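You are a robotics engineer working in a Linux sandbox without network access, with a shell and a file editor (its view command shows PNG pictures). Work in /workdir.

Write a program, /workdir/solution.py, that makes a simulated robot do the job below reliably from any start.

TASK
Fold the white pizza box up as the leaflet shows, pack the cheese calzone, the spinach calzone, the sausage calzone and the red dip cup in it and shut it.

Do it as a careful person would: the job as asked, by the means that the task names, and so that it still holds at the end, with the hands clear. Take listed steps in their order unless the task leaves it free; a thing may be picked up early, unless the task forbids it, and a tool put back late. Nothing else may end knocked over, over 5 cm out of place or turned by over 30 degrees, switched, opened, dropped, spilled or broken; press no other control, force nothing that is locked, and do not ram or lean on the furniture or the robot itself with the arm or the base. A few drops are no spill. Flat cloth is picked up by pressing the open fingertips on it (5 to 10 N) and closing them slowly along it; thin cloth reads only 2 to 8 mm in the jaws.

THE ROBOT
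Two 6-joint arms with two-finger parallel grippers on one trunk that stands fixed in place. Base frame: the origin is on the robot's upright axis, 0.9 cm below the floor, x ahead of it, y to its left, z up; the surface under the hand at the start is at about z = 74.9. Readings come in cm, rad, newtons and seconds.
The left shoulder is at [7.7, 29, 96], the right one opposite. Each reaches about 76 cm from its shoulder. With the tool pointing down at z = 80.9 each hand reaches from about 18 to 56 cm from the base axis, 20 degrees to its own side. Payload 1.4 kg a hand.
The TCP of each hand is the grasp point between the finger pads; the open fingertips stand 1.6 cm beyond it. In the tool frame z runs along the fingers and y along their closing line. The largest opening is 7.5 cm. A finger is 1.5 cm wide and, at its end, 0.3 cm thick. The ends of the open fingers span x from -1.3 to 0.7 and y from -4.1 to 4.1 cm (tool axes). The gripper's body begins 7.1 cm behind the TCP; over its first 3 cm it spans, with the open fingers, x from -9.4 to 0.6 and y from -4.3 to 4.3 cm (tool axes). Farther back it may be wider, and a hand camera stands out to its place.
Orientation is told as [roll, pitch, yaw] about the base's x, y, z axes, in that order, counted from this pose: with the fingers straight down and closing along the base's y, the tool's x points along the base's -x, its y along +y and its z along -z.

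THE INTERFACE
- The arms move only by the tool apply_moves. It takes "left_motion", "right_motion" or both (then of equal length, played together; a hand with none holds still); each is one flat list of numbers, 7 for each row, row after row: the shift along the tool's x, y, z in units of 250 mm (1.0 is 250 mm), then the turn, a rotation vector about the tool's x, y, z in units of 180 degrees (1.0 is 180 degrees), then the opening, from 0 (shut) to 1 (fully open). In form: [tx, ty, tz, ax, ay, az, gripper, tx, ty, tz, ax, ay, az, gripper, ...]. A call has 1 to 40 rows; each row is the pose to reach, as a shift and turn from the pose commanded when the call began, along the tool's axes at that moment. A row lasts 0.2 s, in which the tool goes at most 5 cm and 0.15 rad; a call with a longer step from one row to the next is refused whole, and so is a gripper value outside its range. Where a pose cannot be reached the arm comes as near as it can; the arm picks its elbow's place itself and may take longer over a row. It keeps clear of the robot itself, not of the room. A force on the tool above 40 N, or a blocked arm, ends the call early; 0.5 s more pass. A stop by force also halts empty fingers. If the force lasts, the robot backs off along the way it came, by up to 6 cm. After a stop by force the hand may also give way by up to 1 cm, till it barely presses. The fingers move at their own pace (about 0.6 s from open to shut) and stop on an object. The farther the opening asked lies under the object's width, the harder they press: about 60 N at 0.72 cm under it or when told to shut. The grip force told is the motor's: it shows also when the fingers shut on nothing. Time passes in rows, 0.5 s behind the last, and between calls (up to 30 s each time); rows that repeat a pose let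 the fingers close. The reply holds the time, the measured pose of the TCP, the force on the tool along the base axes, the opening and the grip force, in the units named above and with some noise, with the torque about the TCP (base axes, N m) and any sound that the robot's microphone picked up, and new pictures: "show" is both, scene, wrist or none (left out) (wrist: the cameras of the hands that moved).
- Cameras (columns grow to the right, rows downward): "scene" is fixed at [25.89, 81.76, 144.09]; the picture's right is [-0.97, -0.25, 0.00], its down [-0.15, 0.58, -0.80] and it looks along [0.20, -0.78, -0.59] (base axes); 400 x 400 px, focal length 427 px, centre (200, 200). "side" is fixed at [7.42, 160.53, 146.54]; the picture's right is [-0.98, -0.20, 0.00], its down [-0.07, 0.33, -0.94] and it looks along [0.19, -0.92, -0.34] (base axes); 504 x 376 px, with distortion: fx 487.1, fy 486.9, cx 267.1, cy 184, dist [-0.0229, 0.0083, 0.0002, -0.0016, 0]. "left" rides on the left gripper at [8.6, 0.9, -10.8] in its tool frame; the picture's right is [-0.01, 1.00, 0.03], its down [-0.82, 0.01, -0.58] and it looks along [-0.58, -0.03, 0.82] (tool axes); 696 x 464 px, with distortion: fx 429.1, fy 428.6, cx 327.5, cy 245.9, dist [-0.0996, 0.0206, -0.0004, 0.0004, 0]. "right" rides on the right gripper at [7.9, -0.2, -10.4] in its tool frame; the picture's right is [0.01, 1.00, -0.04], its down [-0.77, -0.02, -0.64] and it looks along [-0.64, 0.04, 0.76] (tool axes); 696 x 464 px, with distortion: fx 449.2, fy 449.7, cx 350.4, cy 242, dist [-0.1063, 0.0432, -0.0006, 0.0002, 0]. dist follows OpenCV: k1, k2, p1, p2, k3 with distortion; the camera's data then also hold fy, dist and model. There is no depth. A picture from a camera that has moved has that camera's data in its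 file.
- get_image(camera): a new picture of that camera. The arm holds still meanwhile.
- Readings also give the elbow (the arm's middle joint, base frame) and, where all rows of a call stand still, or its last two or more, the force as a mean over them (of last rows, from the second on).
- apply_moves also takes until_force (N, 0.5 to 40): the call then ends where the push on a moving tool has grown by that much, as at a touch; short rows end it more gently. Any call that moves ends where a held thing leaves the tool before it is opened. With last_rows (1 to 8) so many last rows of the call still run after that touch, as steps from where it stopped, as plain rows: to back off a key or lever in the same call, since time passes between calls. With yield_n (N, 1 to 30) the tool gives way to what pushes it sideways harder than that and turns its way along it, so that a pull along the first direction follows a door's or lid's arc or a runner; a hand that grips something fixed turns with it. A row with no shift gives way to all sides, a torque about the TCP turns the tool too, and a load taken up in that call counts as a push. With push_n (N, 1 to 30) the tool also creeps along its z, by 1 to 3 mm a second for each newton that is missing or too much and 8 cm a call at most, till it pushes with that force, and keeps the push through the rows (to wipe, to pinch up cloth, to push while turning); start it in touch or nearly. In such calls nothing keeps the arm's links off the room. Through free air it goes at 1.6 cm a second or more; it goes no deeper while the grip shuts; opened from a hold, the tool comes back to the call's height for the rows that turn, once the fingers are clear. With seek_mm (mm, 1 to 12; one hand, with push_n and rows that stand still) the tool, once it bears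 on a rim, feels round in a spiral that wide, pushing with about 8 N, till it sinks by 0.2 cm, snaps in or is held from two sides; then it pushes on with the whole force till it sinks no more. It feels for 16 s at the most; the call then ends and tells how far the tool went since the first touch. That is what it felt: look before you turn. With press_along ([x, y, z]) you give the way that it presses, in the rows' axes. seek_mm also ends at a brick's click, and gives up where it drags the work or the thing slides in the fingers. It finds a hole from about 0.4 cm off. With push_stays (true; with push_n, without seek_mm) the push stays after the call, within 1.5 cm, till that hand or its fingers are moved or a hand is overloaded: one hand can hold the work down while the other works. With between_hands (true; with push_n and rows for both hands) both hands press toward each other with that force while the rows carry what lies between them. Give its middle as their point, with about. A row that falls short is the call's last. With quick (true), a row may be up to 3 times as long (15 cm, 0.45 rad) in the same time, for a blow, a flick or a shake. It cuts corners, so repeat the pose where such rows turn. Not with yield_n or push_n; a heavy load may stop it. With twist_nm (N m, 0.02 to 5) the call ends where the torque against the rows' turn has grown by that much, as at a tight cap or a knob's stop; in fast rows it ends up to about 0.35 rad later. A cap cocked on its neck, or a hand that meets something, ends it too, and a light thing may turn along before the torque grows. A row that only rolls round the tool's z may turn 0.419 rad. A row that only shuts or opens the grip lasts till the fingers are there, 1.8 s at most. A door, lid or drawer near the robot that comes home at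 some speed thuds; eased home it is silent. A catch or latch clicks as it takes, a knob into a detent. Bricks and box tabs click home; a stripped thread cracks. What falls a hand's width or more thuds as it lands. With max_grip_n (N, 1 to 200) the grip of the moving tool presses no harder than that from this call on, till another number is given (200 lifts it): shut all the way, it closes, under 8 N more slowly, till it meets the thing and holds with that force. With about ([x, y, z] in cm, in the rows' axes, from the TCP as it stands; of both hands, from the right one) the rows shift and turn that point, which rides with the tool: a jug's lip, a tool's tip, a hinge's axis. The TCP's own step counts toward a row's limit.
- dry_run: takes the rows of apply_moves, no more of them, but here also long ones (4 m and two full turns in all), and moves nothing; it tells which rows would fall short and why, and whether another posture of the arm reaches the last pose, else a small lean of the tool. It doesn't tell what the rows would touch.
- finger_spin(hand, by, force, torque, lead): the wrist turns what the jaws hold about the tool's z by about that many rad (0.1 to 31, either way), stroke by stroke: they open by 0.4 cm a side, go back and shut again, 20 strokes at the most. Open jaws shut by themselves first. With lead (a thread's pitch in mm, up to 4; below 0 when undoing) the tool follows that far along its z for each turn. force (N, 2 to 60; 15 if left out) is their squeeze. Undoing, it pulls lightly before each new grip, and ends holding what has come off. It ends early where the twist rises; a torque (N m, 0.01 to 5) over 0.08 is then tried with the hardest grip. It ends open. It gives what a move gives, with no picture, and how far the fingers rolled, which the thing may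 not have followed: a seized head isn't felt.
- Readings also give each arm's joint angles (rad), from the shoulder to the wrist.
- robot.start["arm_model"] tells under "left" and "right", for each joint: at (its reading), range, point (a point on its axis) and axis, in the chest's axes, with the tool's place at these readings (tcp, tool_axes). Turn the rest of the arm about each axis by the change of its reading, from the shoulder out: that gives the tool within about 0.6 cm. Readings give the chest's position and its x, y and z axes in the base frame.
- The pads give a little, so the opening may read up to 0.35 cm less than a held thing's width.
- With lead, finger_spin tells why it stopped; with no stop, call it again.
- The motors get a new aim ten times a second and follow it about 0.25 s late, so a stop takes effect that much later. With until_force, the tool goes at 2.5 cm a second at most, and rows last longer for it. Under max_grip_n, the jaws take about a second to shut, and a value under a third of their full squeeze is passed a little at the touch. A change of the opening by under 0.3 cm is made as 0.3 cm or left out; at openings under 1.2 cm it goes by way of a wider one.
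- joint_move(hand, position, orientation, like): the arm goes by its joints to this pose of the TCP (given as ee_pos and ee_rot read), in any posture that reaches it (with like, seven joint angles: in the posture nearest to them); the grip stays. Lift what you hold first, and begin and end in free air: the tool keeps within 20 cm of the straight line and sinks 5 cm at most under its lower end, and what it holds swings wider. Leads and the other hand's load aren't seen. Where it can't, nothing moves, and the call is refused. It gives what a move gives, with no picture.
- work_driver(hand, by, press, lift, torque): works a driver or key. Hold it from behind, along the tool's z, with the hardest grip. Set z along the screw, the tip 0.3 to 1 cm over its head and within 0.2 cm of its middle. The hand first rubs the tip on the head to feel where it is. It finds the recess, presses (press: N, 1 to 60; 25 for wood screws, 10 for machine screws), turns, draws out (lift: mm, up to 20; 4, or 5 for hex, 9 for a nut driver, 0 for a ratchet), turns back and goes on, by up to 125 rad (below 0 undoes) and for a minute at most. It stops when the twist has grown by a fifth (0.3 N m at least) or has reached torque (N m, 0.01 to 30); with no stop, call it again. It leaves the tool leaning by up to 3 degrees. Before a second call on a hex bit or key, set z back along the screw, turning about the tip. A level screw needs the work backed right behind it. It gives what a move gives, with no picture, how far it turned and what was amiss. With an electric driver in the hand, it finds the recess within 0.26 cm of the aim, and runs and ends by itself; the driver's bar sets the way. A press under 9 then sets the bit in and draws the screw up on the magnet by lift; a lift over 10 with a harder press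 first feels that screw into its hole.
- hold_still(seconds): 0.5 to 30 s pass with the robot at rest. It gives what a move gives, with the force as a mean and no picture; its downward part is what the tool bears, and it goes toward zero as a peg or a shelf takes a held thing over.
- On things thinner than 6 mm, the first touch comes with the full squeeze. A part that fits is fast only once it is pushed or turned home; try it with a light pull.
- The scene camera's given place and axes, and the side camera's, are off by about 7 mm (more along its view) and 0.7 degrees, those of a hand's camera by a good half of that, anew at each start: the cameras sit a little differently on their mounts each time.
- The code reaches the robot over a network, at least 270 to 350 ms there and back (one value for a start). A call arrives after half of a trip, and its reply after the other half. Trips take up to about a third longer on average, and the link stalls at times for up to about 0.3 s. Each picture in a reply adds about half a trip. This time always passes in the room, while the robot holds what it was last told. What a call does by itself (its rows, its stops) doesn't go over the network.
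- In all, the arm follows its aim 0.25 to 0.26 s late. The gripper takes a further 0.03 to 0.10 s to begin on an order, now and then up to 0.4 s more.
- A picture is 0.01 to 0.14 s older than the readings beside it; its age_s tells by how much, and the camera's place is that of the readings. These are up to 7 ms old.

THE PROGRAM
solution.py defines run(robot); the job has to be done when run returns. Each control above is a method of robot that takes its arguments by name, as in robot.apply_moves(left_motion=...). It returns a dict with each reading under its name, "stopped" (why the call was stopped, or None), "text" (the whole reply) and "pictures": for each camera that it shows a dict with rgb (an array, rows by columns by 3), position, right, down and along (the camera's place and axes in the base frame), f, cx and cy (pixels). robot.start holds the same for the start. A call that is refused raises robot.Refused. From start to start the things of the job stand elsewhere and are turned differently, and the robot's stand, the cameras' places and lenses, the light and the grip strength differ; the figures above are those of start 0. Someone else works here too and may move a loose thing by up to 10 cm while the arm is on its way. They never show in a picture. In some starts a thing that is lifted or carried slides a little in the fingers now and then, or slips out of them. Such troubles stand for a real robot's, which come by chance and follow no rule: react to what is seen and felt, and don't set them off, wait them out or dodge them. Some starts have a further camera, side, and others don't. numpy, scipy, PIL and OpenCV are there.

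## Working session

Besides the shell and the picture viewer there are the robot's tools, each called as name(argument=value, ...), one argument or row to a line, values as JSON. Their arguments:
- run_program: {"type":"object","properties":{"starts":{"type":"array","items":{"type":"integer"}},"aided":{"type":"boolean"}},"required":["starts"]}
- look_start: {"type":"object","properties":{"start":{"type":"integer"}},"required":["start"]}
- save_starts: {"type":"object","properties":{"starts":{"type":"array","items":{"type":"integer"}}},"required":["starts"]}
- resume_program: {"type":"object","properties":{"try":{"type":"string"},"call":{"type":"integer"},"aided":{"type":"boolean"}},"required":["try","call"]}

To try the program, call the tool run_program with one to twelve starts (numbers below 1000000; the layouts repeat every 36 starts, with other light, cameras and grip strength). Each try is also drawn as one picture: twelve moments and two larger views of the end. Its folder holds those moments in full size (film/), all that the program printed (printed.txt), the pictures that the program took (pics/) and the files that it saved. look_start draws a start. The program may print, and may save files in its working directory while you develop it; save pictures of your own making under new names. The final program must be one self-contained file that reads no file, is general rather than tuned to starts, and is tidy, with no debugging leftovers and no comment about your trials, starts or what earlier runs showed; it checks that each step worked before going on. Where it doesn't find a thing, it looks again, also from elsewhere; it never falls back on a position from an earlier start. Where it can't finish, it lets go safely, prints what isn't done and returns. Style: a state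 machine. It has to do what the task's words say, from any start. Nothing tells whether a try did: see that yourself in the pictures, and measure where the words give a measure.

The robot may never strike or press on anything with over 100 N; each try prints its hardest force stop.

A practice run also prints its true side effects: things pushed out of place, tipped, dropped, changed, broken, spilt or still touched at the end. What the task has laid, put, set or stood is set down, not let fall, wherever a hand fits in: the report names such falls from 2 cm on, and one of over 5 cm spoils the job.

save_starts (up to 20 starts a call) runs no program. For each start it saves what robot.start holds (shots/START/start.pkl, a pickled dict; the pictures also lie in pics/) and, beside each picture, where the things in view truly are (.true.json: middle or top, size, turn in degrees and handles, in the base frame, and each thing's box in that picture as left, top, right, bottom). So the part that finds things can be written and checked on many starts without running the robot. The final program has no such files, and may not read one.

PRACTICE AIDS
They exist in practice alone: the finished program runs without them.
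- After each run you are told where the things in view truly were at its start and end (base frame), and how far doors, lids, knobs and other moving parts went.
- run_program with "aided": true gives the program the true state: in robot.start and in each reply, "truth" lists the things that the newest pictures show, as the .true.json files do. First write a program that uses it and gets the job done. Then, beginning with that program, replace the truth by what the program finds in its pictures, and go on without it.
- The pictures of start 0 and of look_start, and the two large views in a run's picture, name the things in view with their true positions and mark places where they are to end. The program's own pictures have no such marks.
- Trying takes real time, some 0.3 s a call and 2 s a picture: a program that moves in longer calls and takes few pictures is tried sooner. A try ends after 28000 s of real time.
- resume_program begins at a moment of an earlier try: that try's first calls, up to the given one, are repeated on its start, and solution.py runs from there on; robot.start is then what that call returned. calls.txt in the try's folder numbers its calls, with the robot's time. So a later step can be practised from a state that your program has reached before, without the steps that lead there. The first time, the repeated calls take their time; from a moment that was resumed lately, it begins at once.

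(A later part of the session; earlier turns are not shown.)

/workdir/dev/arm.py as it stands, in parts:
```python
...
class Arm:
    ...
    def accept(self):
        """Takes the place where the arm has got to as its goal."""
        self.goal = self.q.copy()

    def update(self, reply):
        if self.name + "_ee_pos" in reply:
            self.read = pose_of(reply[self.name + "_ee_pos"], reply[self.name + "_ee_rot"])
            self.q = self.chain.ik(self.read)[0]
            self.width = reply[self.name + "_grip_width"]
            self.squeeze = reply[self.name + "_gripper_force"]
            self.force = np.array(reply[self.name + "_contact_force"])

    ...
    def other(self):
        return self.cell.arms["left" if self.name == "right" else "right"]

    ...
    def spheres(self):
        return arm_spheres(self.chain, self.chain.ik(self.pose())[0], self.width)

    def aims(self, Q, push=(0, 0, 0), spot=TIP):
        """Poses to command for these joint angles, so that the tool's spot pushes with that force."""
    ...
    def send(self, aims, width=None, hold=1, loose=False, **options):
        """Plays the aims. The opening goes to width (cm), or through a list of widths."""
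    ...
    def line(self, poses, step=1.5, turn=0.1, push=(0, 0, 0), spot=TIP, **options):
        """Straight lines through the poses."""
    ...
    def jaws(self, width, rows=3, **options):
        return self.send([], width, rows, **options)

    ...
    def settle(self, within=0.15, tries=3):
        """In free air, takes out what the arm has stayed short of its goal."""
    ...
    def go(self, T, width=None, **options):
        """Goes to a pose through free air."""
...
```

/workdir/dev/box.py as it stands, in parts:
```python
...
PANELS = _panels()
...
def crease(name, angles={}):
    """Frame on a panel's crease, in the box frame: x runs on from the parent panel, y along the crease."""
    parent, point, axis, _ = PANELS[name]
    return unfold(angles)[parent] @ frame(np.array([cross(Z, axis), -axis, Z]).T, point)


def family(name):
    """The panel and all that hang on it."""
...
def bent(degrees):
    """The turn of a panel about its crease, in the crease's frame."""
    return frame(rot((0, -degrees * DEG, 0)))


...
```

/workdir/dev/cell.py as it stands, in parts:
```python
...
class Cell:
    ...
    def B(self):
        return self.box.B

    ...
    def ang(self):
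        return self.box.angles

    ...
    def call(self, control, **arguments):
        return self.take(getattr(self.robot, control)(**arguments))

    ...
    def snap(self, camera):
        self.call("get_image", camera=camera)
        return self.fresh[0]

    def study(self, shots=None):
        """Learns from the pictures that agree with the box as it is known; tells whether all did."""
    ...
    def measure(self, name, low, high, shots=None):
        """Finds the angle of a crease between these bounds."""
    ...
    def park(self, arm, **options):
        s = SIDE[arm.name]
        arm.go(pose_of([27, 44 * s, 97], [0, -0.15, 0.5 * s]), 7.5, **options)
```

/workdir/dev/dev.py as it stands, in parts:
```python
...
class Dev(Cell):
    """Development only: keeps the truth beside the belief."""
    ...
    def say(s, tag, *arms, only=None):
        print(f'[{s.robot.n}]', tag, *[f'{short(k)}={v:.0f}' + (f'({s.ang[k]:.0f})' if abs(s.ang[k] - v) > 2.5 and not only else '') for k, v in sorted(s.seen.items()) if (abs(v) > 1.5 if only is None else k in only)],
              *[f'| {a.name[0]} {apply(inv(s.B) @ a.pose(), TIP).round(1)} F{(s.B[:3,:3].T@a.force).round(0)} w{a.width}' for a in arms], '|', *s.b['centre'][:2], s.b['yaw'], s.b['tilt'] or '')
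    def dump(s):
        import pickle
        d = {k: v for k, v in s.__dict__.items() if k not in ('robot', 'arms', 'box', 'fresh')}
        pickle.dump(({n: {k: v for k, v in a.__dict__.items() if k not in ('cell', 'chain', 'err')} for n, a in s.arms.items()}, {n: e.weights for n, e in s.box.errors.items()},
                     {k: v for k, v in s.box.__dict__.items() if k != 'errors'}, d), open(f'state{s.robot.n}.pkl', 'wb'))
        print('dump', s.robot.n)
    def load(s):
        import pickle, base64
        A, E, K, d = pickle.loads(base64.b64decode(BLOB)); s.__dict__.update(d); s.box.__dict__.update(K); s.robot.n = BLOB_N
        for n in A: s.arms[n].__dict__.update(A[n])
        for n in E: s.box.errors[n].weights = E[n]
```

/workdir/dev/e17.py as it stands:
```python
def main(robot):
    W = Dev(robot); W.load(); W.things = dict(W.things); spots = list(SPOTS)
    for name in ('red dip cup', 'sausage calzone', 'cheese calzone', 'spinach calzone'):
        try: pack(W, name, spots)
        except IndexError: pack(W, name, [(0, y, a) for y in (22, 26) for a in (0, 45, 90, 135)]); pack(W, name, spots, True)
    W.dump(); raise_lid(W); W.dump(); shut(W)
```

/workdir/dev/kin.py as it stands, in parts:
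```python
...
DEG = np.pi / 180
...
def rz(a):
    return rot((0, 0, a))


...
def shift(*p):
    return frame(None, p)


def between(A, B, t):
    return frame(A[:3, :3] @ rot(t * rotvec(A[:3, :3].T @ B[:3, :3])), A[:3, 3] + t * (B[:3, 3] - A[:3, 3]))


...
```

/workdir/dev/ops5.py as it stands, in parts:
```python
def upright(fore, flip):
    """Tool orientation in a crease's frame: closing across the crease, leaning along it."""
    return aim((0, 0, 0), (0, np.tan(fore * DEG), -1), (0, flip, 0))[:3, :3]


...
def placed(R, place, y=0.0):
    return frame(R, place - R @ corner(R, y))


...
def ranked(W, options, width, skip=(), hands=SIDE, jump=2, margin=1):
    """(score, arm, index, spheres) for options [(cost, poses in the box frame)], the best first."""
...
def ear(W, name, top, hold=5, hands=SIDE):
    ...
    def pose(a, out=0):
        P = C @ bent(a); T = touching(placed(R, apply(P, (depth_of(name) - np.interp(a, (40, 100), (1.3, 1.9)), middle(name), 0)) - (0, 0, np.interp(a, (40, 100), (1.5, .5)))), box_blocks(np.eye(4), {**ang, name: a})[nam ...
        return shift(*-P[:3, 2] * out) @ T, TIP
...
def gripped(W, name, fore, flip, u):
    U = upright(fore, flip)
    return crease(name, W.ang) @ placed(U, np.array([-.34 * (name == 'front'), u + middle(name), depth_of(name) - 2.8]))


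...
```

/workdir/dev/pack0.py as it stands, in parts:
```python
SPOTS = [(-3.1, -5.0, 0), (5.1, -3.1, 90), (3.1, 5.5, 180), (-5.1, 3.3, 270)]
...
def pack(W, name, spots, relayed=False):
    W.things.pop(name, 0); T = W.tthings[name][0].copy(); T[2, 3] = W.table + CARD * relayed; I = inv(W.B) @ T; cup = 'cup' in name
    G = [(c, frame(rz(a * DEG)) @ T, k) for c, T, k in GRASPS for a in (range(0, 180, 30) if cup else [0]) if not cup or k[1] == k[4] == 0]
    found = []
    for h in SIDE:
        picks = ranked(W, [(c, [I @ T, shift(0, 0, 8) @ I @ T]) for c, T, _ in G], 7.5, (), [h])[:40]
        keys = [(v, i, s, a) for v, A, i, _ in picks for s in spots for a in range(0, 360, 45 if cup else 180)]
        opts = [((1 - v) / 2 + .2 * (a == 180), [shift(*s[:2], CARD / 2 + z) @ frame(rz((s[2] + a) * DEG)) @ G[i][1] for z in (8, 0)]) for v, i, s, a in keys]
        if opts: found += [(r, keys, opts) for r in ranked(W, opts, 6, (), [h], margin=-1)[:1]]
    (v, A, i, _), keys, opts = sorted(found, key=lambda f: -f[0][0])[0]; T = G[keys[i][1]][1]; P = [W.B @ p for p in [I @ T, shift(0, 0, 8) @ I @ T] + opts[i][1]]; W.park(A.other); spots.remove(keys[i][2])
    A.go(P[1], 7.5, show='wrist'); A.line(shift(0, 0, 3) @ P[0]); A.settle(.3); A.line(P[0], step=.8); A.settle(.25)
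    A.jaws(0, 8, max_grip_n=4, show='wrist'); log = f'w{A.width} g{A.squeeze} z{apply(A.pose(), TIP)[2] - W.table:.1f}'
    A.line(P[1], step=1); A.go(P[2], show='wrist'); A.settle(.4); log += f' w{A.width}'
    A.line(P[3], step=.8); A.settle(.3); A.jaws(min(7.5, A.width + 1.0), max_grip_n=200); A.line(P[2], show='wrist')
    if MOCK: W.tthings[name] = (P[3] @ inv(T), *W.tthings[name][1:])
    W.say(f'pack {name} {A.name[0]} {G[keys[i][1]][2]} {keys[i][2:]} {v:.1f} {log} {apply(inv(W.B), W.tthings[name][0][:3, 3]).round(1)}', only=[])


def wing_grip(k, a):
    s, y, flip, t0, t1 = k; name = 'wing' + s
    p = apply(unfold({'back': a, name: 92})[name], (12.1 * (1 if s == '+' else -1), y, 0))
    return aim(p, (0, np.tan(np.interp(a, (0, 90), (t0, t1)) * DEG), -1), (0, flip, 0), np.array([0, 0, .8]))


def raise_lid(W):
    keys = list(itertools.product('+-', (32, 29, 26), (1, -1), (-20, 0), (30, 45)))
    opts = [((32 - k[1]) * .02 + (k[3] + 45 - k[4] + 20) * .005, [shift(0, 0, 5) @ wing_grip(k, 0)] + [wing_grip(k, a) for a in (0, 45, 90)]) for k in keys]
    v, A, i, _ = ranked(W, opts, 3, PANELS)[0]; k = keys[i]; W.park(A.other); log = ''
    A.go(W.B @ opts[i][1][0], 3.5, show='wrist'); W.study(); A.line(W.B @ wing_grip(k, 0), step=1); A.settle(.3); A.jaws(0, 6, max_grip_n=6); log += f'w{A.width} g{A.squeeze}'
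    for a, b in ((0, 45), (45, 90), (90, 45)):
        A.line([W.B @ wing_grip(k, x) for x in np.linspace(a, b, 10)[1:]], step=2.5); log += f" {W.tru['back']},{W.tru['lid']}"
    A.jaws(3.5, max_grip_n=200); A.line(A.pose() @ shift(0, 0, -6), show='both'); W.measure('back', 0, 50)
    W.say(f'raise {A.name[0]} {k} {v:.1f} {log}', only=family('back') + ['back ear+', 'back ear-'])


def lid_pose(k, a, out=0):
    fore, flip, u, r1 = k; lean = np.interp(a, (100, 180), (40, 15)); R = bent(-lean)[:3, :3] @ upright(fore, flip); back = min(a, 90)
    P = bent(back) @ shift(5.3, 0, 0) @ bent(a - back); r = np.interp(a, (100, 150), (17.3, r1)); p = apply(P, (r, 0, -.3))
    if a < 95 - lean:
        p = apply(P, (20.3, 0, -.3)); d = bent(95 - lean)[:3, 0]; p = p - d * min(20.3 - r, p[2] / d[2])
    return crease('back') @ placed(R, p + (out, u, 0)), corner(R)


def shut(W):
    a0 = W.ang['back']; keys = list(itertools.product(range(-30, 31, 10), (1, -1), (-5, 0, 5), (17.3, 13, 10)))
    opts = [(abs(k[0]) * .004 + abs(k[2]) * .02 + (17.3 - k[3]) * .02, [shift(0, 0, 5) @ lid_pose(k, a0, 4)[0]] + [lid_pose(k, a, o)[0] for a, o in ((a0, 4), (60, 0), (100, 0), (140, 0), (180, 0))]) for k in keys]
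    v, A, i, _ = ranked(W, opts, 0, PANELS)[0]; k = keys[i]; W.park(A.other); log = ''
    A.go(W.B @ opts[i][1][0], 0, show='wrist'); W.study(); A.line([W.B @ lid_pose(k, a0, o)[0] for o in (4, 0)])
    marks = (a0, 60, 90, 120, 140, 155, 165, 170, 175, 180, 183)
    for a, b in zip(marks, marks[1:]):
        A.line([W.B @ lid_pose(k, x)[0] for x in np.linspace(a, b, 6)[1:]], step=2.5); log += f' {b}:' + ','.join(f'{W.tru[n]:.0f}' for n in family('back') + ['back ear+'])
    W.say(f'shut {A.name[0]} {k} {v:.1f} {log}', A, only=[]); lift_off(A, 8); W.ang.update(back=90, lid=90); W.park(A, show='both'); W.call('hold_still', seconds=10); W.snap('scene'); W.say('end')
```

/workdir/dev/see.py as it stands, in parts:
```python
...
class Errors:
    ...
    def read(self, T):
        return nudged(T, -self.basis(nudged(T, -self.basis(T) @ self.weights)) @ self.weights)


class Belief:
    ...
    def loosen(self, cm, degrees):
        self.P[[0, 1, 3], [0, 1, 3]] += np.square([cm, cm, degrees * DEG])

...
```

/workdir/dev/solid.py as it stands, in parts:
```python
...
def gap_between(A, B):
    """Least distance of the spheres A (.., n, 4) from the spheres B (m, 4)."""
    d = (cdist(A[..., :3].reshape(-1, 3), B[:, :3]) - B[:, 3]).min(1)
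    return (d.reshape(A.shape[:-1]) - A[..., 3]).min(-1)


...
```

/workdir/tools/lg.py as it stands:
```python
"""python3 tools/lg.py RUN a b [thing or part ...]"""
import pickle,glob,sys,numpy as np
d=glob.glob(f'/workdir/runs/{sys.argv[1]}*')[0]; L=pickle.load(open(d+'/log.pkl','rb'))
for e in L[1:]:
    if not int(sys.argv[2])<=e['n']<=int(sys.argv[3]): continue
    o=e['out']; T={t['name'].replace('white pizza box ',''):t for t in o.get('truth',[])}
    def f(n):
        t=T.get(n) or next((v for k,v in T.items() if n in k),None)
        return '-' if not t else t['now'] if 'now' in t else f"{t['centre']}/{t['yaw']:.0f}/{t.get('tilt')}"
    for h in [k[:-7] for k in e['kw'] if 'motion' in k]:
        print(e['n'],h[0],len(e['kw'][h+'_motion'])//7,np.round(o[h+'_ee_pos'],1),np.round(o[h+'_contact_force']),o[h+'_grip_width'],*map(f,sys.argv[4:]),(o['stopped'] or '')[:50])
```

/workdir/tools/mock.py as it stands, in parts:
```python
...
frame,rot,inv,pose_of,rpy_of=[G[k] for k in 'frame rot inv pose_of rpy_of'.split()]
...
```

```bash
cd /workdir && python3 - <<'E'
s=open('dev/pack0.py').read()
s=s.replace("v, A, i, _ = ranked(W, opts, 3, PANELS)[0]; k = keys[i]; W.park(A.other); log = ''","v, A, i, _ = next(r for r in ranked(W, opts, 3, PANELS, ['right']) if gap_between(r[3], r[1].other.spheres()) > 3); k = keys[i]; log = ''")
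s=s.replace("v, A, i, _ = ranked(W, opts, 0, PANELS)[0]; k = keys[i]; W.park(A.other); log = ''","v, A, i, _ = ranked(W, opts, 0, PANELS, ['right'])[0]; k = keys[i]; log = ''")
s=s.replace("((0, 45), (45, 90), (90, 45))","((0, 45), (45, 90), (90, 55))")
s=s.replace("        A.line([W.B @ lid_pose(k, x)[0]","""        if a == 140:
            H = A.other; H.jaws(4); H.line([shift(0, 0, 3) @ H.pose(), shift(*-12 * W.B[:3, 1] + 3 * Z) @ H.pose()], show='both'); W.dump()
        A.line([W.B @ lid_pose(k, x)[0]""").replace("step=2.5); log += f' {b}:'","step=2.5); b > 140 and W.snap('scene'); log += f' {b}:'")
open('dev/pack0.py','w').write(s)
open('dev/e18.py','w').write('''def main(robot):
    W = Dev(robot); W.load(); Bt = frame(rz(178 * DEG), (40, 7, W.B[2, 3])); M = inv(W.B) @ Bt
    keys = list(itertools.product(['front'], range(-40, 41, 10), (1, -1), (0, -3, 3)))
    opts = [(abs(k[1]) * .005 + abs(k[3]) * .02, [shift(0, 0, z + .6) @ between(np.eye(4), M, t) @ gripped(W, *k) for t, z in ((0, 6), (0, 0), (.5, 0), (1, 0), (1, 6))]) for k in keys]
    v, A, i, _ = ranked(W, opts, 4, PANELS, ['left'])[0]; T = opts[i][1][1]
    A.go(W.B @ shift(0, 0, 6) @ T, 4, show='wrist'); W.study(); A.line(W.B @ T, step=1); A.settle(.4); A.jaws(0, 6, max_grip_n=20); w = A.width
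    A.line([between(W.B, Bt, t) @ T for t in np.linspace(0, 1, 6)], step=1, turn=.04, show='both')
    W.box.B = Bt; W.box.loosen(1.5, 4); W.study(); W.say(f'held {keys[i]} {w} {W.B[:2, 3].round(1)}', A)
    raise_lid(W); W.dump(); shut(W)
''')
E
./blob 058 459; ./mk kin cam box solid see arm cell dev blob ops5 tries pack0 e18; python3 tools/mock.py 058:459 | cut -c1-150; tail -15 runs/058*/calls.txt | cut -c1-100; grep -c . runs/058*/calls.txt
```

```text
[464] held ('front', 0, 1, 0) 0.0 [40.  7.] be+=81 be-=81 flap=85(75) front=90 fe+=90 fe-=90 inner=94 rim=85 side+=89 side-=89 | l [  0.7 -10.3   3.1]
Traceback (most recent call last):
  File "solution.py", line 1476, in run
    main(r)
  File "solution.py", line 1445, in main
    raise_lid(W); W.dump(); shut(W)
  File "solution.py", line 1408, in raise_lid
    v, A, i, _ = next(r for r in ranked(W, opts, 3, PANELS, ['right']) if gap_between(r[3], r[1].other.spheres()) > 3); k = keys[i]; log = ''
StopIteration
calls 464 cpu 0.3
458 1077.3 s apply_moves
459 1079.8 s apply_moves
460 1081.2 s apply_moves
461 1085.3 s apply_moves
462 1087.9 s apply_moves
463 1089.1 s apply_moves
464 1093.3 s apply_moves
465 1096.2 s apply_moves
466 1099.1 s apply_moves
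467 1101.9 s apply_moves
468 1103.6 s apply_moves
469 1105.5 s apply_moves
470 1111.3 s apply_moves
471 1114.6 s apply_moves
472 1117.2 s apply_moves
472
```

```bash
cd /workdir && sed -i 's/((0, 45), (45, 90), (90, 55))/((0, 40), (40, 72), (72, 50))/; s/for a in (0, 45, 90)\]) for k in keys\]/for a in (0, 45, 72)]) for k in keys]/; s/r\[1\].other.spheres()) > 3)/r[1].other.spheres()) > 1)/' dev/pack0.py; ./mk kin cam box solid see arm cell dev blob ops5 tries pack0 e18; python3 tools/mock.py 058:459 | cut -c1-150
```

```text
[464] held ('front', 0, 1, 0) 0.0 [40.  7.] be+=81 be-=81 flap=85(75) front=90 fe+=90 fe-=90 inner=94 rim=85 side+=89 side-=89 | l [  0.7 -10.3   3.1]
Traceback (most recent call last):
  File "solution.py", line 1476, in run
    main(r)
  File "solution.py", line 1445, in main
    raise_lid(W); W.dump(); shut(W)
  File "solution.py", line 1408, in raise_lid
    v, A, i, _ = next(r for r in ranked(W, opts, 3, PANELS, ['right']) if gap_between(r[3], r[1].other.spheres()) > 1); k = keys[i]; log = ''
StopIteration
calls 464 cpu 0.3
```

```bash
cd /workdir && sed -i 's/((0, 40), (40, 72), (72, 50))/((0, 22), (22, 44), (44, 25))/; s/for a in (0, 45, 72)\]) for k in keys\]/for a in (0, 22, 44)]) for k in keys]/; s/(32, 29, 26), (1, -1), (-20, 0), (30, 45))/(29, 26), (1,), (-20, 0), (0, 10, 20))/; s/np.interp(a, (0, 90), (t0, t1))/np.interp(a, (0, 44), (t0, t1))/' dev/pack0.py; ./mk kin cam box solid see arm cell dev blob ops5 tries pack0 e18; python3 tools/mock.py 058:459 | cut -c1-150;  sed -i 's/(29, 26), (1,), /(29, 26), (1, -1), /' dev/pack0.py; ./mk kin cam box solid see arm cell dev blob ops5 tries pack0 e18; python3 tools/mock.py 058:459 | cut -c1-150
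```

```text
[464] held ('front', 0, 1, 0) 0.0 [40.  7.] be+=81 be-=81 flap=85(75) front=90 fe+=90 fe-=90 inner=94 rim=85 side+=89 side-=89 | l [  0.7 -10.3   3.1]
[472] raise r ('+', 29, 1, -20, 10) 0.8 w0.0 g10.0 0.0,-0.0 0.0,-0.0 0.0,-0.0 back=0 be+=81 be-=81 flap=85 | 40.6 16.0 175.0 
dump 472
dump 480
[492] shut r (20, -1, 0, 17.3) 0.9  60:0,-0,85,91,96,81 90:0,-0,85,91,96,81 120:0,-0,85,91,96,81 140:0,-0,85,91,96,81 155:0,-0,85,91,96,81 165:0,-0,85
[496] end be+=81 be-=81 flap=85(75) front=90 fe+=90 fe-=90 inner=94 rim=85 side+=89 side-=89 | 40.6 16.0 175.0 
calls 496 cpu 0.9
[464] held ('front', 0, 1, 0) 0.0 [40.  7.] be+=81 be-=81 flap=85(75) front=90 fe+=90 fe-=90 inner=94 rim=85 side+=89 side-=89 | l [  0.7 -10.3   3.1]
[472] raise r ('+', 29, 1, -20, 10) 0.8 w0.0 g10.0 0.0,-0.0 0.0,-0.0 0.0,-0.0 back=0 be+=81 be-=81 flap=85 | 40.6 16.0 175.0 
dump 472
dump 480
[492] shut r (20, -1, 0, 17.3) 0.9  60:0,-0,85,91,96,81 90:0,-0,85,91,96,81 120:0,-0,85,91,96,81 140:0,-0,85,91,96,81 155:0,-0,85,91,96,81 165:0,-0,85
[496] end be+=81 be-=81 flap=85(75) front=90 fe+=90 fe-=90 inner=94 rim=85 side+=89 side-=89 | 40.6 16.0 175.0 
calls 496 cpu 0.9
```

resume_program(
  try="058_start18",
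  call=459,
  aided=true,
)

```text
start 18: the program ran to its end; ended at 1179 s after 38 calls; force stops 0; side effects: none; picture: runs/059_start18/film.png
truly, at the start (base frame, cm): white pizza box middle [39.9, 17.2, 74.6], turned 179.0 degrees; cheese calzone middle [41.4, 52.7, 75.5], turned -9.0 degrees; white pizza box inside top [39.9, 17.0, 74.7], turned 179.0 degrees; spinach calzone middle [53.3, 48.8, 75.5], turned 56.0 degrees; sausage calzone middle [35.0, -42.9, 75.5], turned 136.0 degrees; red dip cup middle [29.2, -29.8, 75.7], turned 164.0 degrees; white pizza box right front ear middle [27.4, 30.8, 74.6], turned to -0.0 degrees (shut 90.0, open 0.0); white pizza box right side middle [27.1, 17.5, 74.6], turned to 0.0 degrees (shut 90.0, open 0.0); white pizza box front wall middle [40.2, 30.5, 74.6], turned to -0.0 degrees (shut 90.0, open 0.0); white pizza box wall top middle [40.3, 33.5, 74.6], turned to -0.0 degrees (shut 90.0, open 0.0); white pizza box inner wall middle [40.4, 36.4, 74.6], turned to 0.0 degrees (shut 90.0, open 0.0); white pizza box lid flap middle [39.0, -21.3, 74.6], turned to 0.0 degrees (shut 90.0, open 0.0); white pizza box right back ear middle [26.8, 4.3, 74.6], turned to 0.0 degrees (shut 90.0, open 0.0); white pizza box left front ear middle [53.0, 30.1, 74.6], turned to -0.0 degrees (shut 90.0, open 0.0); white pizza box back wall middle [39.6, 3.9, 74.6], turned to -0.0 degrees (shut 90.0, open 0.0); white pizza box left side middle [52.7, 16.9, 74.6], turned to 0.0 degrees (shut 90.0, open 0.0)
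truly, at the end (base frame, cm): white pizza box middle [41.3, 7.7, 74.6], turned 179.0 degrees; cheese calzone middle [47.1, 5.4, 75.7], turned -90.0 degrees; white pizza box inside top [41.3, 7.5, 74.7], turned 179.0 degrees; spinach calzone middle [44.6, 13.5, 75.8], turned -1.0 degrees; sausage calzone middle [36.7, 9.1, 75.8], turned -91.0 degrees; red dip cup middle [41.6, 8.0, 77.1], turned 122.0 degrees; white pizza box wall top middle [41.4, 18.0, 79.9], turned to 81.4 degrees (shut 90.0, open 0.0); white pizza box front wall middle [41.4, 18.4, 77.2], turned to 89.5 degrees (shut 90.0, open 0.0); white pizza box inner wall middle [41.4, 17.7, 77.4], turned to 97.7 degrees (shut 90.0, open 0.0); white pizza box right side middle [31.1, 7.8, 77.2], turned to 88.9 degrees (shut 90.0, open 0.0); white pizza box left side middle [51.5, 7.6, 77.2], turned to 88.9 degrees (shut 90.0, open 0.0); white pizza box lid flap middle [41.0, -26.4, 84.5], turned to 85.4 degrees (shut 90.0, open 0.0); white pizza box right lid wing middle [31.3, -17.1, 80.7], turned to 89.1 degrees (shut 90.0, open 0.0); white pizza box right back ear middle [33.9, -3.0, 77.3], turned to 81.2 degrees (shut 90.0, open 0.0); white pizza box left back ear middle [48.5, -3.1, 77.3], turned to 81.2 degrees (shut 90.0, open 0.0); white pizza box lid middle [41.1, -17.7, 78.6], turned to 19.9 degrees (shut 90.0, open 0.0)
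truly, parts that move: white pizza box right front ear turns from 90 (shut) to 0 (open) degrees: -0 at the start, -0 to 90 on the way, 89.6 at the end; white pizza box right side turns from 90 (shut) to 0 (open) degrees: 0 at the start, 0 to 89 on the way, 88.9 at the end; white pizza box front wall turns from 90 (shut) to 0 (open) degrees: -0 at the start, -0 to 90.5 on the way, 89.5 at the end; white pizza box wall top turns from 90 (shut) to 0 (open) degrees: -0 at the start, -0 to 85.1 on the way, 81.4 at the end; white pizza box inner wall turns from 90 (shut) to 0 (open) degrees: 0 at the start, 0 to 97.7 on the way, 97.7 at the end; white pizza box lid flap turns from 90 (shut) to 0 (open) degrees: 0 at the start, 0 to 85.4 on the way, 85.4 at the end; white pizza box right back ear turns from 90 (shut) to 0 (open) degrees: 0 at the start, 0 to 81.4 on the way, 81.2 at the end; white pizza box left front ear turns from 90 (shut) to 0 (open) degrees: -0 at the start, -0 to 89.9 on the way, 89.6 at the end
[464] held ('front', 0, 1, 0) 0.9 [40.   7.4] be+=81 be-=81 flap=85(75) front=90 fe-=90 inner=95 rim=85 side+=89 side-=89 | l [ 1.  -9.9  3. ] F[ 6. -4.  0.] w0.9 | 41.2 7.1 179.0 
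[473] raise r ('+', 29, 1, -20, 10) 0.8 w0.28 g8.9 0.0,6.5 0.0,19.2 0.0,13.0 be+=81 flap=85 lid=1 wing+=89 | 41.1 7.0 179.0 
dump 473
dump 481
[493] shut r (20, -1, 0, 17.3) 0.9  60:0,43,85,89,96,81 90:0,22,85,89,96,81 120:2,22,85,89,96,81 140:2,20,85,89,96,81 155:2,20,85,89,96,81 165:2,20,85,89,96,81 170:2,20,85,89,96,81 175:2,20,85,89,96,81 180:2,20,85,89,96,81 183:2,20,85,89,96,81 | r [-0.3 -6.2  4.3] F[1. 2. 3.] w0.0 | 41.3 7.7 179.0 
[497] end be+=81 be-=81 flap=85(75) front=90 inner=98(95) lid=20(90) rim=81(86) side+=89(97) side-=89 wing+=89 | 41.3 7.7 179.0 
calls 497 cpu 1.9
```

```bash
cd /workdir && cat >> tools/lg.py <<'E'
E
sed -i "s/t\['now'\] if 'now' in t else/(f\"{t['now']}@{t['centre'][1:]}\" if '@' in n0 else t['now']) if 'now' in t else/; s/    def f(n):/    def f(n0):\n        n=n0.strip('@')/" tools/lg.py; python3 tools/lg.py 059 467 480 "white pizza box" "back wall" lid@ "right back ear"
```

```text
467 r 2 [ 31.1 -21.6  78. ] [-1.  0. -4.] 3.5 [41.2, 7.1, 74.6]/179/0 - -0.0@[-19.1, 74.6] 80.8 
468 r 6 [ 31.1 -21.6  78. ] [-0. -0.  0.] 0.28 [41.3, 7.1, 74.6]/179/0 - 0.0@[-19.1, 74.6] 80.8 
469 r 10 [ 30.7 -19.   84.1] [-1. -3. -2.] 0.28 [41.2, 7.1, 74.8]/179/1 - 6.5@[-18.2, 79.9] 80.8 
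470 r 10 [ 30.4 -14.4  89.5] [-1. -6. -2.] 0.28 [41.1, 7.0, 75.1]/179/2 - 19.2@[-15.5, 85.1] 81.4 
471 r 10 [ 30.7 -18.1  85.4] [ 2.  2. -0.] 0.28 [41.1, 7.0, 74.7]/179/1 - 13.0@[-17.7, 80.9] 81.3 
472 r 3 [ 30.8 -18.1  85.4] [ 4.  2. -1.] 3.47 [41.1, 7.0, 74.6]/179/0 - 0.9@[-19.1, 75.2] 81.3 
473 r 5 [ 31.  -18.4  91.4] [-1.  1. -3.] 3.47 [41.1, 7.0, 74.6]/179/0 - 0.9@[-19.1, 75.2] 81.3 
474 r 20 [ 39.9 -33.9  81. ] [-0.  0.  2.] 0.0 [41.1, 7.0, 74.6]/179/0 - 0.9@[-19.1, 75.2] - 
475 r 8 [ 40.3 -30.5  76.1] [ 2. -4. -2.] 0.0 [41.1, 7.0, 74.6]/179/0 - 0.9@[-19.1, 75.2] - 
476 r 15 [ 40.7 -16.5  95.7] [ 1. -2. -3.] 0.0 [41.3, 7.5, 74.6]/179/0 - 42.9@[-12.1, 86.0] - 
477 r 6 [40.6 -4.6 99.5] [-4. -2. -1.] 0.0 [41.3, 7.5, 74.6]/179/0 - 21.7@[-17.8, 78.7] 81.3 
478 r 6 [41.   4.9 97.7] [-5. -2. -3.] 0.0 [41.3, 7.5, 74.6]/179/0 2.1 95.8@[-17.5, 80.7] 81.3 
479 r 6 [41.1  9.8 94. ] [-5. -4. -1.] 0.0 [41.3, 7.5, 74.6]/179/0 2.1 20.0@[-17.9, 78.6] 81.3 
480 l 3 [40.8 16.8 79.3] [-5.  2.  1.] 3.98 [41.3, 7.5, 74.6]/179/0 2.1 19.9@[-17.9, 78.6] 81.3 
```

View /workdir/runs/059_start18/film.png

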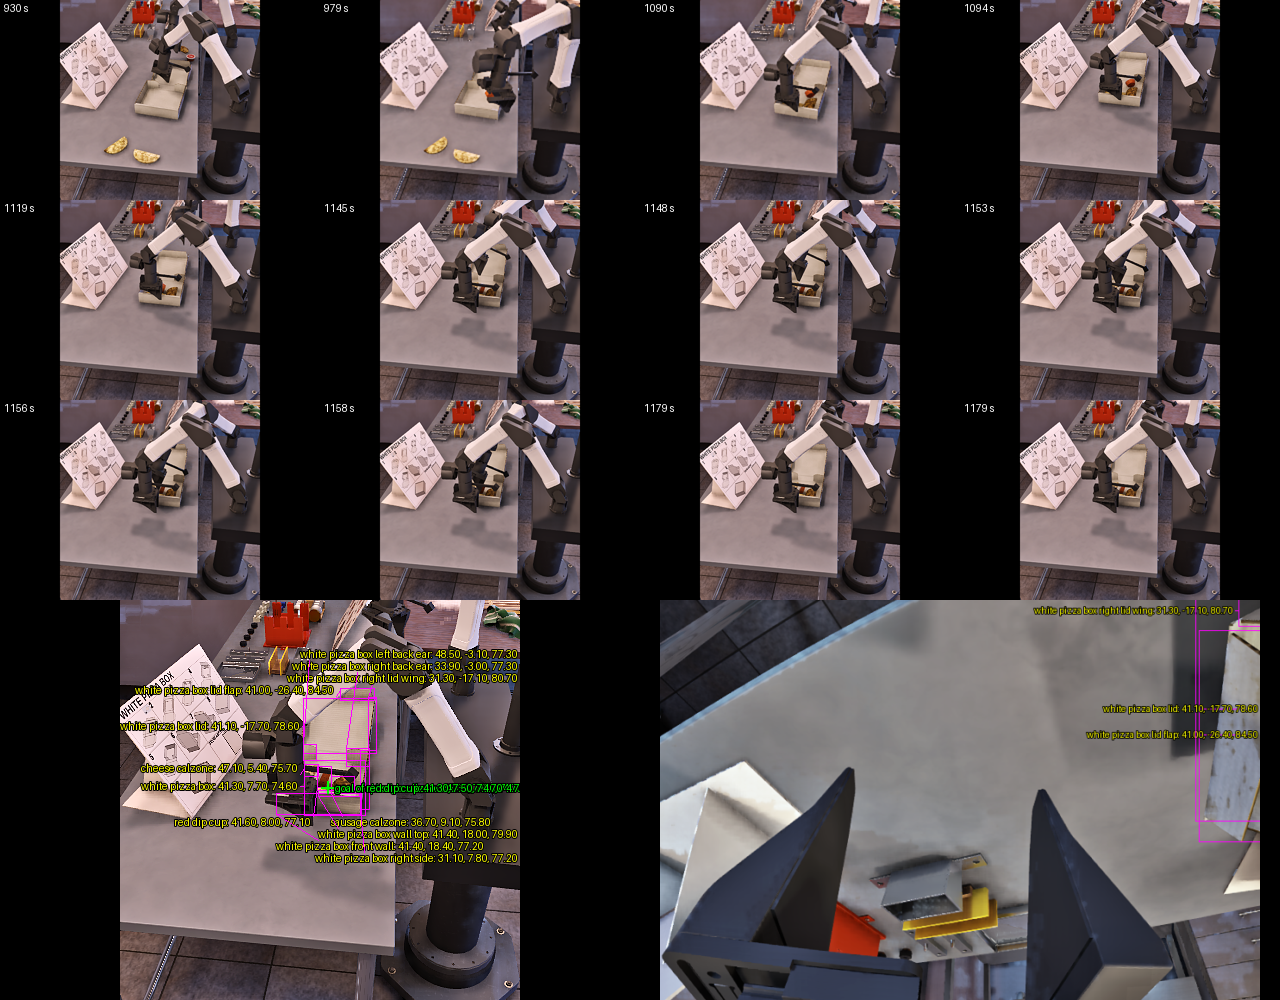

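```bash
cd /workdir && python3 - <<'E'
s=open('dev/pack0.py').read()
s=s.replace("T = W.tthings[name][0].copy(); T[2, 3]","T = shift(*W.B[:3, 3] - W.b['centre']) @ W.tthings[name][0]; T[2, 3]")
s=s.replace("back = min(a, 90)","back = min(.66 * a, 90)").replace("r = np.interp(a, (100, 150), (17.3, r1))","r = np.interp(a, (70, 110), (15.8, r1))").replace("(17.3, 13, 10)))","(13, 10)))")
s=s.replace("((0, 22), (22, 44), (44, 25))","((0, 22), (22, 50), (50, 30))").replace("(0, 22, 44)]","(0, 22, 50)]").replace("np.interp(a, (0, 44)","np.interp(a, (0, 50)")
s=s.replace("step=2.5); b > 140 and W.snap('scene'); log","step=2.5, show='scene'); log").replace("""step=2.5); log += f" {W.tru['back']}""","""step=2.5, show='scene'); log += f" {W.tru['back']}""")
s=s.replace("W.measure('back', 0, 50)","W.box.doubt['lid'] = 4; W.measure('back', 0, 30)")
open('dev/pack0.py','w').write(s)
s=open('dev/e18.py').read()
s=s.replace("W.load(); Bt","""W.load(); W.things = dict(W.things); spots = list(SPOTS)
    for name in ('back ear+', 'back ear-'): ear(W, name, 163, 1)
    W.dump()
    for name in ('red dip cup', 'sausage calzone', 'cheese calzone', 'spinach calzone'):
        try: pack(W, name, spots)
        except IndexError: pack(W, name, [(0, y, a) for y in (22, 26) for a in (0, 45, 90, 135)]); pack(W, name, spots, True)
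    W.dump(); W.park(W.arms['right']); Bt""")
open('dev/e19.py','w').write(s)
E
./blob 057 402; ./mk kin cam box solid see arm cell dev blob ops5 tries pack0 e19; python3 tools/mock.py 057:402 | cut -c1-110
```

```text
[416] ear back ear+ l 15 0.7  97:81,89 125:81,89 153:81,89 165:81,89 x0.0 side 89.0 be+=81(62) be-=81 flap=85(
[430] ear back ear- l 30 0.7  97:81,89 125:81,89 153:81,89 167:81,89 x0.0 side 89.0 be+=81(62) be-=81(62) flap
dump 430
[440] pack red dip cup r (0, 0, -15, 0, 0) ((3.1, 5.5, 180), 270) 1.0 w0.0 g10.0 z0.4 w0.0 [3.1 5.5 0.1] | 40.
[450] pack sausage calzone r (180, 0, -30, 0, 0) ((5.1, -3.1, 90), 0) 0.6 w0.0 g10.0 z0.5 w0.0 [ 5.1 -3.1  0.1
[460] pack cheese calzone l (0, 0, 0, 5, 0) ((-5.1, 3.3, 270), 180) 0.7 w0.0 g10.0 z0.6 w0.0 [-5.1  3.3  0.1] 
[470] pack spinach calzone l (0, 0, -20, 5, 0) ((-3.1, -5.0, 0), 180) 0.7 w0.0 g10.0 z0.7 w0.0 [-3.1 -5.   0.1
dump 470
[475] held ('front', 0, 1, 0) 0.0 [40.  7.] be+=81(62) be-=81(62) flap=85(75) inner=94 side+=89 side-=89 wing+
[483] raise r ('+', 29, 1, -20, 10) 0.7 w0.0 g10.0 -0.0,0.0 -0.0,0.0 -0.0,0.0 back=-0 be+=81 be-=81 flap=85 li
dump 483
dump 491
[497] shut r (0, -1, 0, 13) 0.9  60:-0,0,85,91,96,81 90:-0,0,85,91,96,81 120:-0,0,85,91,96,81 140:-0,0,85,91,9
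[501] end be+=81(62) be-=81(62) flap=85(75) inner=94 side+=89 side-=89 wing+=91 wing-=96 | 40.5 16.3 175.0 
calls 501 cpu 3.2
```

resume_program(
  try="057_start18",
  call=402,
  aided=true,
)

```text
start 18: the program ran to its end; ended at 1134 s after 80 calls; force stops 0; side effects: none; picture: runs/060_start18/film.png
truly, at the start (base frame, cm): white pizza box middle [39.9, 17.2, 74.6], turned 179.0 degrees; cheese calzone middle [41.4, 52.7, 75.5], turned -9.0 degrees; white pizza box inside top [39.9, 17.0, 74.7], turned 179.0 degrees; spinach calzone middle [53.3, 48.8, 75.5], turned 56.0 degrees; sausage calzone middle [35.0, -42.9, 75.5], turned 136.0 degrees; red dip cup middle [29.2, -29.8, 75.7], turned 164.0 degrees; white pizza box right front ear middle [27.4, 30.8, 74.6], turned to -0.0 degrees (shut 90.0, open 0.0); white pizza box right side middle [27.1, 17.5, 74.6], turned to 0.0 degrees (shut 90.0, open 0.0); white pizza box front wall middle [40.2, 30.5, 74.6], turned to -0.0 degrees (shut 90.0, open 0.0); white pizza box wall top middle [40.3, 33.5, 74.6], turned to -0.0 degrees (shut 90.0, open 0.0); white pizza box inner wall middle [40.4, 36.4, 74.6], turned to 0.0 degrees (shut 90.0, open 0.0); white pizza box lid flap middle [39.0, -21.3, 74.6], turned to 0.0 degrees (shut 90.0, open 0.0); white pizza box right back ear middle [26.8, 4.3, 74.6], turned to 0.0 degrees (shut 90.0, open 0.0); white pizza box left front ear middle [53.0, 30.1, 74.6], turned to -0.0 degrees (shut 90.0, open 0.0); white pizza box back wall middle [39.6, 3.9, 74.6], turned to -0.0 degrees (shut 90.0, open 0.0); white pizza box left side middle [52.7, 16.9, 74.6], turned to 0.0 degrees (shut 90.0, open 0.0)
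truly, at the end (base frame, cm): white pizza box middle [41.0, 16.8, 74.6], turned 176.0 degrees; cheese calzone middle [45.3, 12.9, 75.8], turned 85.0 degrees; white pizza box inside top [41.0, 16.7, 74.7], turned 176.0 degrees; spinach calzone middle [53.3, 48.6, 75.5], turned 56.0 degrees; sausage calzone middle [36.1, 20.5, 75.8], turned -96.0 degrees; red dip cup middle [37.3, 12.0, 76.0], turned -49.0 degrees; white pizza box front wall middle [41.8, 27.5, 77.2], turned to 89.5 degrees (shut 90.0, open 0.0); white pizza box wall top middle [41.8, 27.2, 79.9], turned to 85.1 degrees (shut 90.0, open 0.0); white pizza box lid flap middle [38.2, -19.5, 76.8], turned to 85.3 degrees (shut 90.0, open 0.0); white pizza box left side middle [51.2, 16.1, 77.2], turned to 88.9 degrees (shut 90.0, open 0.0); white pizza box right side middle [30.8, 17.6, 77.2], turned to 89.0 degrees (shut 90.0, open 0.0); white pizza box right lid wing middle [29.4, -8.8, 76.7], turned to 90.9 degrees (shut 90.0, open 0.0); white pizza box lid middle [39.0, -9.2, 74.6], turned to -0.0 degrees (shut 90.0, open 0.0); filling hopper middle [60.2, -63.2, 77.7], turned 92.0 degrees; white pizza box left back ear middle [47.5, 6.4, 77.3], turned to 98.6 degrees (shut 90.0, open 0.0); white pizza box left lid wing middle [48.5, -10.3, 76.7], turned to 95.9 degrees (shut 90.0, open 0.0)
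truly, parts that move: white pizza box right front ear turns from 90 (shut) to 0 (open) degrees: -0 at the start, -0 to 89.6 on the way, 89.6 at the end; white pizza box right side turns from 90 (shut) to 0 (open) degrees: 0 at the start, 0 to 89 on the way, 89 at the end; white pizza box front wall turns from 90 (shut) to 0 (open) degrees: -0 at the start, -0 to 89.5 on the way, 89.5 at the end; white pizza box wall top turns from 90 (shut) to 0 (open) degrees: -0 at the start, -0 to 85.1 on the way, 85.1 at the end; white pizza box inner wall turns from 90 (shut) to 0 (open) degrees: 0 at the start, 0 to 94.1 on the way, 94.1 at the end; white pizza box lid flap turns from 90 (shut) to 0 (open) degrees: 0 at the start, 0 to 85.3 on the way, 85.3 at the end; white pizza box right back ear turns from 90 (shut) to 0 (open) degrees: 0 at the start, 0 to 164.2 on the way, 94 at the end; white pizza box left front ear turns from 90 (shut) to 0 (open) degrees: -0 at the start, -0 to 89.6 on the way, 89.6 at the end
[418] ear back ear+ l 15 0.7  97:93,89 126:123,89 152:150,89 167:164,89 x0.0 side 89.0 be+=94 be-=81 flap=85(75) rim=85 side+=89(92) side-=89 wing+=91 wing-=96 | 40.8 16.6 175.0 
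[433] ear back ear- l 30 0.7  96:98,89 123:131,89 150:160,89 163:172,89 x0.0 side 88.9 be+=94 be-=99(101) flap=85(75) fe-=90 side+=89(92) side-=89 wing+=91 wing-=96 | 41.0 16.8 176.0 
dump 433
[448] pack red dip cup r (0, 0, -20, 0, 0) ((3.1, 5.5, 180), 315) 1.0 w5.47 g2.4 z0.3 w5.47 [1.7 5.1 1. ] | 41.0 16.8 176.0 
[461] pack sausage calzone r (180, 0, -30, 0, 0) ((5.1, -3.1, 90), 0) 0.6 w4.76 g3.9 z0.5 w4.76 [ 3.7 -3.3  0.8] | 41.0 16.8 176.0 
[472] pack cheese calzone l (0, 0, 0, 0, 1.5) ((-5.1, 3.3, 270), 0) 0.8 w4.58 g5.3 z0.2 w4.58 [-6.2  3.5  0.8] | 41.0 16.8 176.0 
  File "solution.py", line 1442, in main
    try: pack(W, name, spots)
  File "solution.py", line 1393, in pack
    A.line(P[1], step=1); A.go(P[2], show='wrist'); A.settle(.4); log += f' w{A.width}'
  File "solution.py", line 826, in line
    return self.send(self.aims(Q, push, spot), **options)
  File "solution.py", line 811, in send
    raise Fault(f"{self.name} arm: " + (reply["stopped"] or reply["text"].split("out of reach")[1][:150]))
<run_path>.Fault: left arm: stopped in row 4 (left hand): the held thing left the tool; the commanded pose is now the measured one
calls 482 cpu 3.7
```

```bash
cd /workdir && sed -i "/ear(W, name, 163/d; s/, 'cheese calzone', 'spinach calzone')/, 'cheese calzone')/; /^    W.dump()$/d" dev/e19.py; ./blob 060 433; ./mk kin cam box solid see arm cell dev blob ops5 tries pack0 e19; python3 tools/mock.py 060:433 | cut -c1-60 | tail -3
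```

```text
[490] shut r (0, -1, 0, 13) 0.9  60:-0,0,85,91,96,94 90:-0,0
[494] end be+=94 be-=99(101) flap=85(75) fe-=90 side+=89(92)
calls 494 cpu 1.8
```

resume_program(
  try="060_start18",
  call=433,
  aided=true,
)

```text
start 18: the program ran to its end; ended at 1199 s after 71 calls; force stops 0; side effects: calzone box lid is still touched; picture: runs/061_start18/film.png
truly, at the start (base frame, cm): white pizza box middle [39.9, 17.2, 74.6], turned 179.0 degrees; cheese calzone middle [41.4, 52.7, 75.5], turned -9.0 degrees; white pizza box inside top [39.9, 17.0, 74.7], turned 179.0 degrees; spinach calzone middle [53.3, 48.8, 75.5], turned 56.0 degrees; sausage calzone middle [35.0, -42.9, 75.5], turned 136.0 degrees; red dip cup middle [29.2, -29.8, 75.7], turned 164.0 degrees; white pizza box right front ear middle [27.4, 30.8, 74.6], turned to -0.0 degrees (shut 90.0, open 0.0); white pizza box right side middle [27.1, 17.5, 74.6], turned to 0.0 degrees (shut 90.0, open 0.0); white pizza box front wall middle [40.2, 30.5, 74.6], turned to -0.0 degrees (shut 90.0, open 0.0); white pizza box wall top middle [40.3, 33.5, 74.6], turned to -0.0 degrees (shut 90.0, open 0.0); white pizza box inner wall middle [40.4, 36.4, 74.6], turned to 0.0 degrees (shut 90.0, open 0.0); white pizza box lid flap middle [39.0, -21.3, 74.6], turned to 0.0 degrees (shut 90.0, open 0.0); white pizza box right back ear middle [26.8, 4.3, 74.6], turned to 0.0 degrees (shut 90.0, open 0.0); white pizza box left front ear middle [53.0, 30.1, 74.6], turned to -0.0 degrees (shut 90.0, open 0.0); white pizza box back wall middle [39.6, 3.9, 74.6], turned to -0.0 degrees (shut 90.0, open 0.0); white pizza box left side middle [52.7, 16.9, 74.6], turned to 0.0 degrees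 (shut 90.0, open 0.0)
truly, at the end (base frame, cm): white pizza box middle [41.0, 8.3, 74.6], turned 179.0 degrees; cheese calzone middle [46.0, 4.9, 75.8], turned 89.0 degrees; spinach calzone middle [53.3, 48.8, 75.5], turned 56.0 degrees; sausage calzone middle [36.1, 11.5, 75.8], turned -92.0 degrees; red dip cup middle [37.7, 3.0, 76.0], turned -46.0 degrees; white pizza box lid middle [41.0, 7.6, 82.1], turned to 76.6 degrees (shut 90.0, open 0.0); white pizza box lid flap middle [41.2, 18.2, 82.3], turned to 84.4 degrees (shut 90.0, open 0.0); white pizza box right lid wing middle [31.3, 8.5, 80.1], turned to 88.6 degrees (shut 90.0, open 0.0); white pizza box left lid wing middle [50.5, 8.3, 80.2], turned to 95.8 degrees (shut 90.0, open 0.0); white pizza box wall top middle [41.2, 18.6, 79.9], turned to 81.8 degrees (shut 90.0, open 0.0); white pizza box inner wall middle [41.2, 18.3, 77.4], turned to 97.3 degrees (shut 90.0, open 0.0); white pizza box front wall middle [41.2, 19.0, 77.2], turned to 89.5 degrees (shut 90.0, open 0.0); white pizza box right side middle [30.8, 8.4, 77.2], turned to 89.0 degrees (shut 90.0, open 0.0); white pizza box left side middle [51.2, 8.1, 77.2], turned to 89.0 degrees (shut 90.0, open 0.0); white pizza box back wall middle [40.9, -2.3, 77.2], turned to 90.6 degrees (shut 90.0, open 0.0); white pizza box right back ear middle [33.6, -1.7, 77.3], turned to 93.8 degrees (shut 90.0, open 0.0)
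truly, parts that move: white pizza box right front ear turns from 90 (shut) to 0 (open) degrees: -0 at the start, -0 to 90 on the way, 89.6 at the end; white pizza box right side turns from 90 (shut) to 0 (open) degrees: 0 at the start, 0 to 89 on the way, 89 at the end; white pizza box front wall turns from 90 (shut) to 0 (open) degrees: -0 at the start, -0 to 90.5 on the way, 89.5 at the end; white pizza box wall top turns from 90 (shut) to 0 (open) degrees: -0 at the start, -0 to 85.1 on the way, 81.8 at the end; white pizza box inner wall turns from 90 (shut) to 0 (open) degrees: 0 at the start, 0 to 97.3 on the way, 97.3 at the end; white pizza box lid flap turns from 90 (shut) to 0 (open) degrees: 0 at the start, 0 to 86.6 on the way, 84.4 at the end; white pizza box right back ear turns from 90 (shut) to 0 (open) degrees: 0 at the start, 0 to 164.2 on the way, 93.8 at the end; white pizza box left front ear turns from 90 (shut) to 0 (open) degrees: -0 at the start, -0 to 90 on the way, 89.6 at the end
[446] pack red dip cup r (0, 0, -20, 0, 0) ((3.1, 5.5, 180), 315) 1.0 w5.36 g6.3 z0.3 w5.36 [1.7 5.1 1. ] | 41.0 16.8 176.0 
[463] pack sausage calzone r (180, 0, -30, 0, 0) ((5.1, -3.1, 90), 0) 0.6 w4.67 g5.8 z0.5 w4.67 [ 3.5 -3.3  0.8] | 41.0 16.8 176.0 
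[475] pack cheese calzone l (0, 0, 0, 0, 1.5) ((-5.1, 3.3, 270), 0) 0.8 w4.6 g5.5 z0.2 w4.6 [-6.6  3.1  0.8] | 41.0 16.8 176.0 
dump 475
[480] held ('front', 0, 1, 0) 0.92 [39.7  7.6] be+=94 be-=98(102) front=90 fe+=90 fe-=90 inner=96 rim=85 side+=89(92) side-=89 | l [ 0.4 -9.9  3.1] F[ 6. -2.  0.] w0.92 | 41.1 7.2 178.0 
[490] raise r ('+', 29, 1, -20, 10) 0.7 w0.28 g8.3 0.0,6.1 0.0,7.8 0.0,8.0 be+=94 flap=85 lid=-4 wing+=89 | 40.9 7.1 178.0 
dump 490
dump 498
[504] shut r (0, -1, 0, 13) 0.9  60:0,12,85,89,96,94 90:0,12,85,89,96,94 120:0,18,85,89,96,94 140:0,44,85,89,96,94 155:91,59,86,89,96,94 165:91,70,86,89,96,94 170:91,74,86,89,96,94 175:91,76,86,89,96,94 180:91,76,85,89,96,94 183:91,77,84,89,96,94 | r [ 0.7 -2.3  7.8] F[-3.  2. 13.] w0.0 | 41.0 8.3 179.0 
  File "solution.py", line 1449, in main
    raise_lid(W); W.dump(); shut(W)
  File "solution.py", line 1434, in shut
    W.say(f'shut {A.name[0]} {k} {v:.1f} {log}', A, only=[]); lift_off(A, 8); W.ang.update(back=90, lid=90); W.park(A, show='both'); W.call('hold_still', seconds=10); W.snap('scene'); W.say('end')
  File "solution.py", line 1135, in lift_off
    A.accept(); A.line([A.pose()] * 2 + [shift(0, 0, up) @ A.pose()])
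  File "solution.py", line 825, in line
    raise Fault(f"{self.name} arm: the way is out of its range {Q[room.argmin()].round(2)}")
<run_path>.Fault: right arm: the way is out of its range [ 0.74  1.04  0.51  1.32 -0.2   0.81]
calls 504 cpu 2.9
```

```bash
cd /workdir && cat > dev/e20.py <<'E'
def main(robot):
    W = Dev(robot); W.load(); A = W.arms['right']; H = A.other; k = (10, -1, 0, 12)
    say = lambda t, *a: W.say(t, *a, only=family('back') + ['inner', 'front'])
    k = (-10, -1, 0, 12)
    A.line([W.B @ lid_pose(k, x)[0] for x in np.linspace(140, 167, 6)[1:]], show='scene'); say('down', A)
    keys = list(itertools.product(range(-30, 31, 10), (1, -1)))
    pose = lambda k, y: crease('front') @ placed(bent(-40)[:3, :3] @ upright(*k), np.array([y, 0, 6.4]))
    _, _, i, _ = ranked(W, [(abs(k[0]) * .005, [pose(k, 3), pose(k, -1.5)]) for k in keys], 0, PANELS, ['left'])[0]
    W.ang.update(back=90, lid=76)
    H.go(W.B @ pose(keys[i], 3), 0, show='both'); H.settle(.3); A.accept(); A.send(A.aims([A.goal] * 2, (0, 0, -3)))
    for y in (0, -.7, -1.4): H.line(W.B @ pose(keys[i], y), step=.5, show='both'); say(f'tuck {y}', H)
    H.line(W.B @ pose(keys[i], 3)); say('off'); W.dump()
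    for a in (172, 176, 180, 184):
        A.accept(); A.line(W.B @ lid_pose(k, a)[0], step=.4, push=(0, 0, -4), show='both'); say(f'lid {a}', A)
    A.accept(); A.send(A.aims([A.goal] * 3, (0, 0, -15)), show='scene'); say('press', A)
    A.accept(); A.line([W.B @ lid_pose(k, a)[0] for a in (180, 170, 150)], show='both'); say('up'); W.call('hold_still', seconds=20); W.snap('scene'); W.snap('left'); say('end')
E
./blob 061 498; ./mk kin cam box solid see arm cell dev blob ops5 tries pack0 e20; python3 tools/mock.py 061:498 | cut -c1-60 | tail -3
```

```text
    raise Fault(f"{self.name} arm: the way is out of its ran
Fault: right arm: the way is out of its range [ 0.7   1.26  
calls 506 cpu 0.2
```

```bash
cd /workdir && sed -i 's/^    k = (-10, -1, 0, 12)/    k = (20, -1, 0, 12)/' dev/e20.py; ./mk kin cam box solid see arm cell dev blob ops5 tries pack0 e20; python3 tools/mock.py 061:498 | cut -c1-60 | tail -3
```

```text
[511] up back=91 flap=86 front=90 inner=97 lid=43 wing+=89 w
[514] end back=91 flap=86 front=90 inner=97 lid=43 wing+=89 
calls 514 cpu 0.4
```

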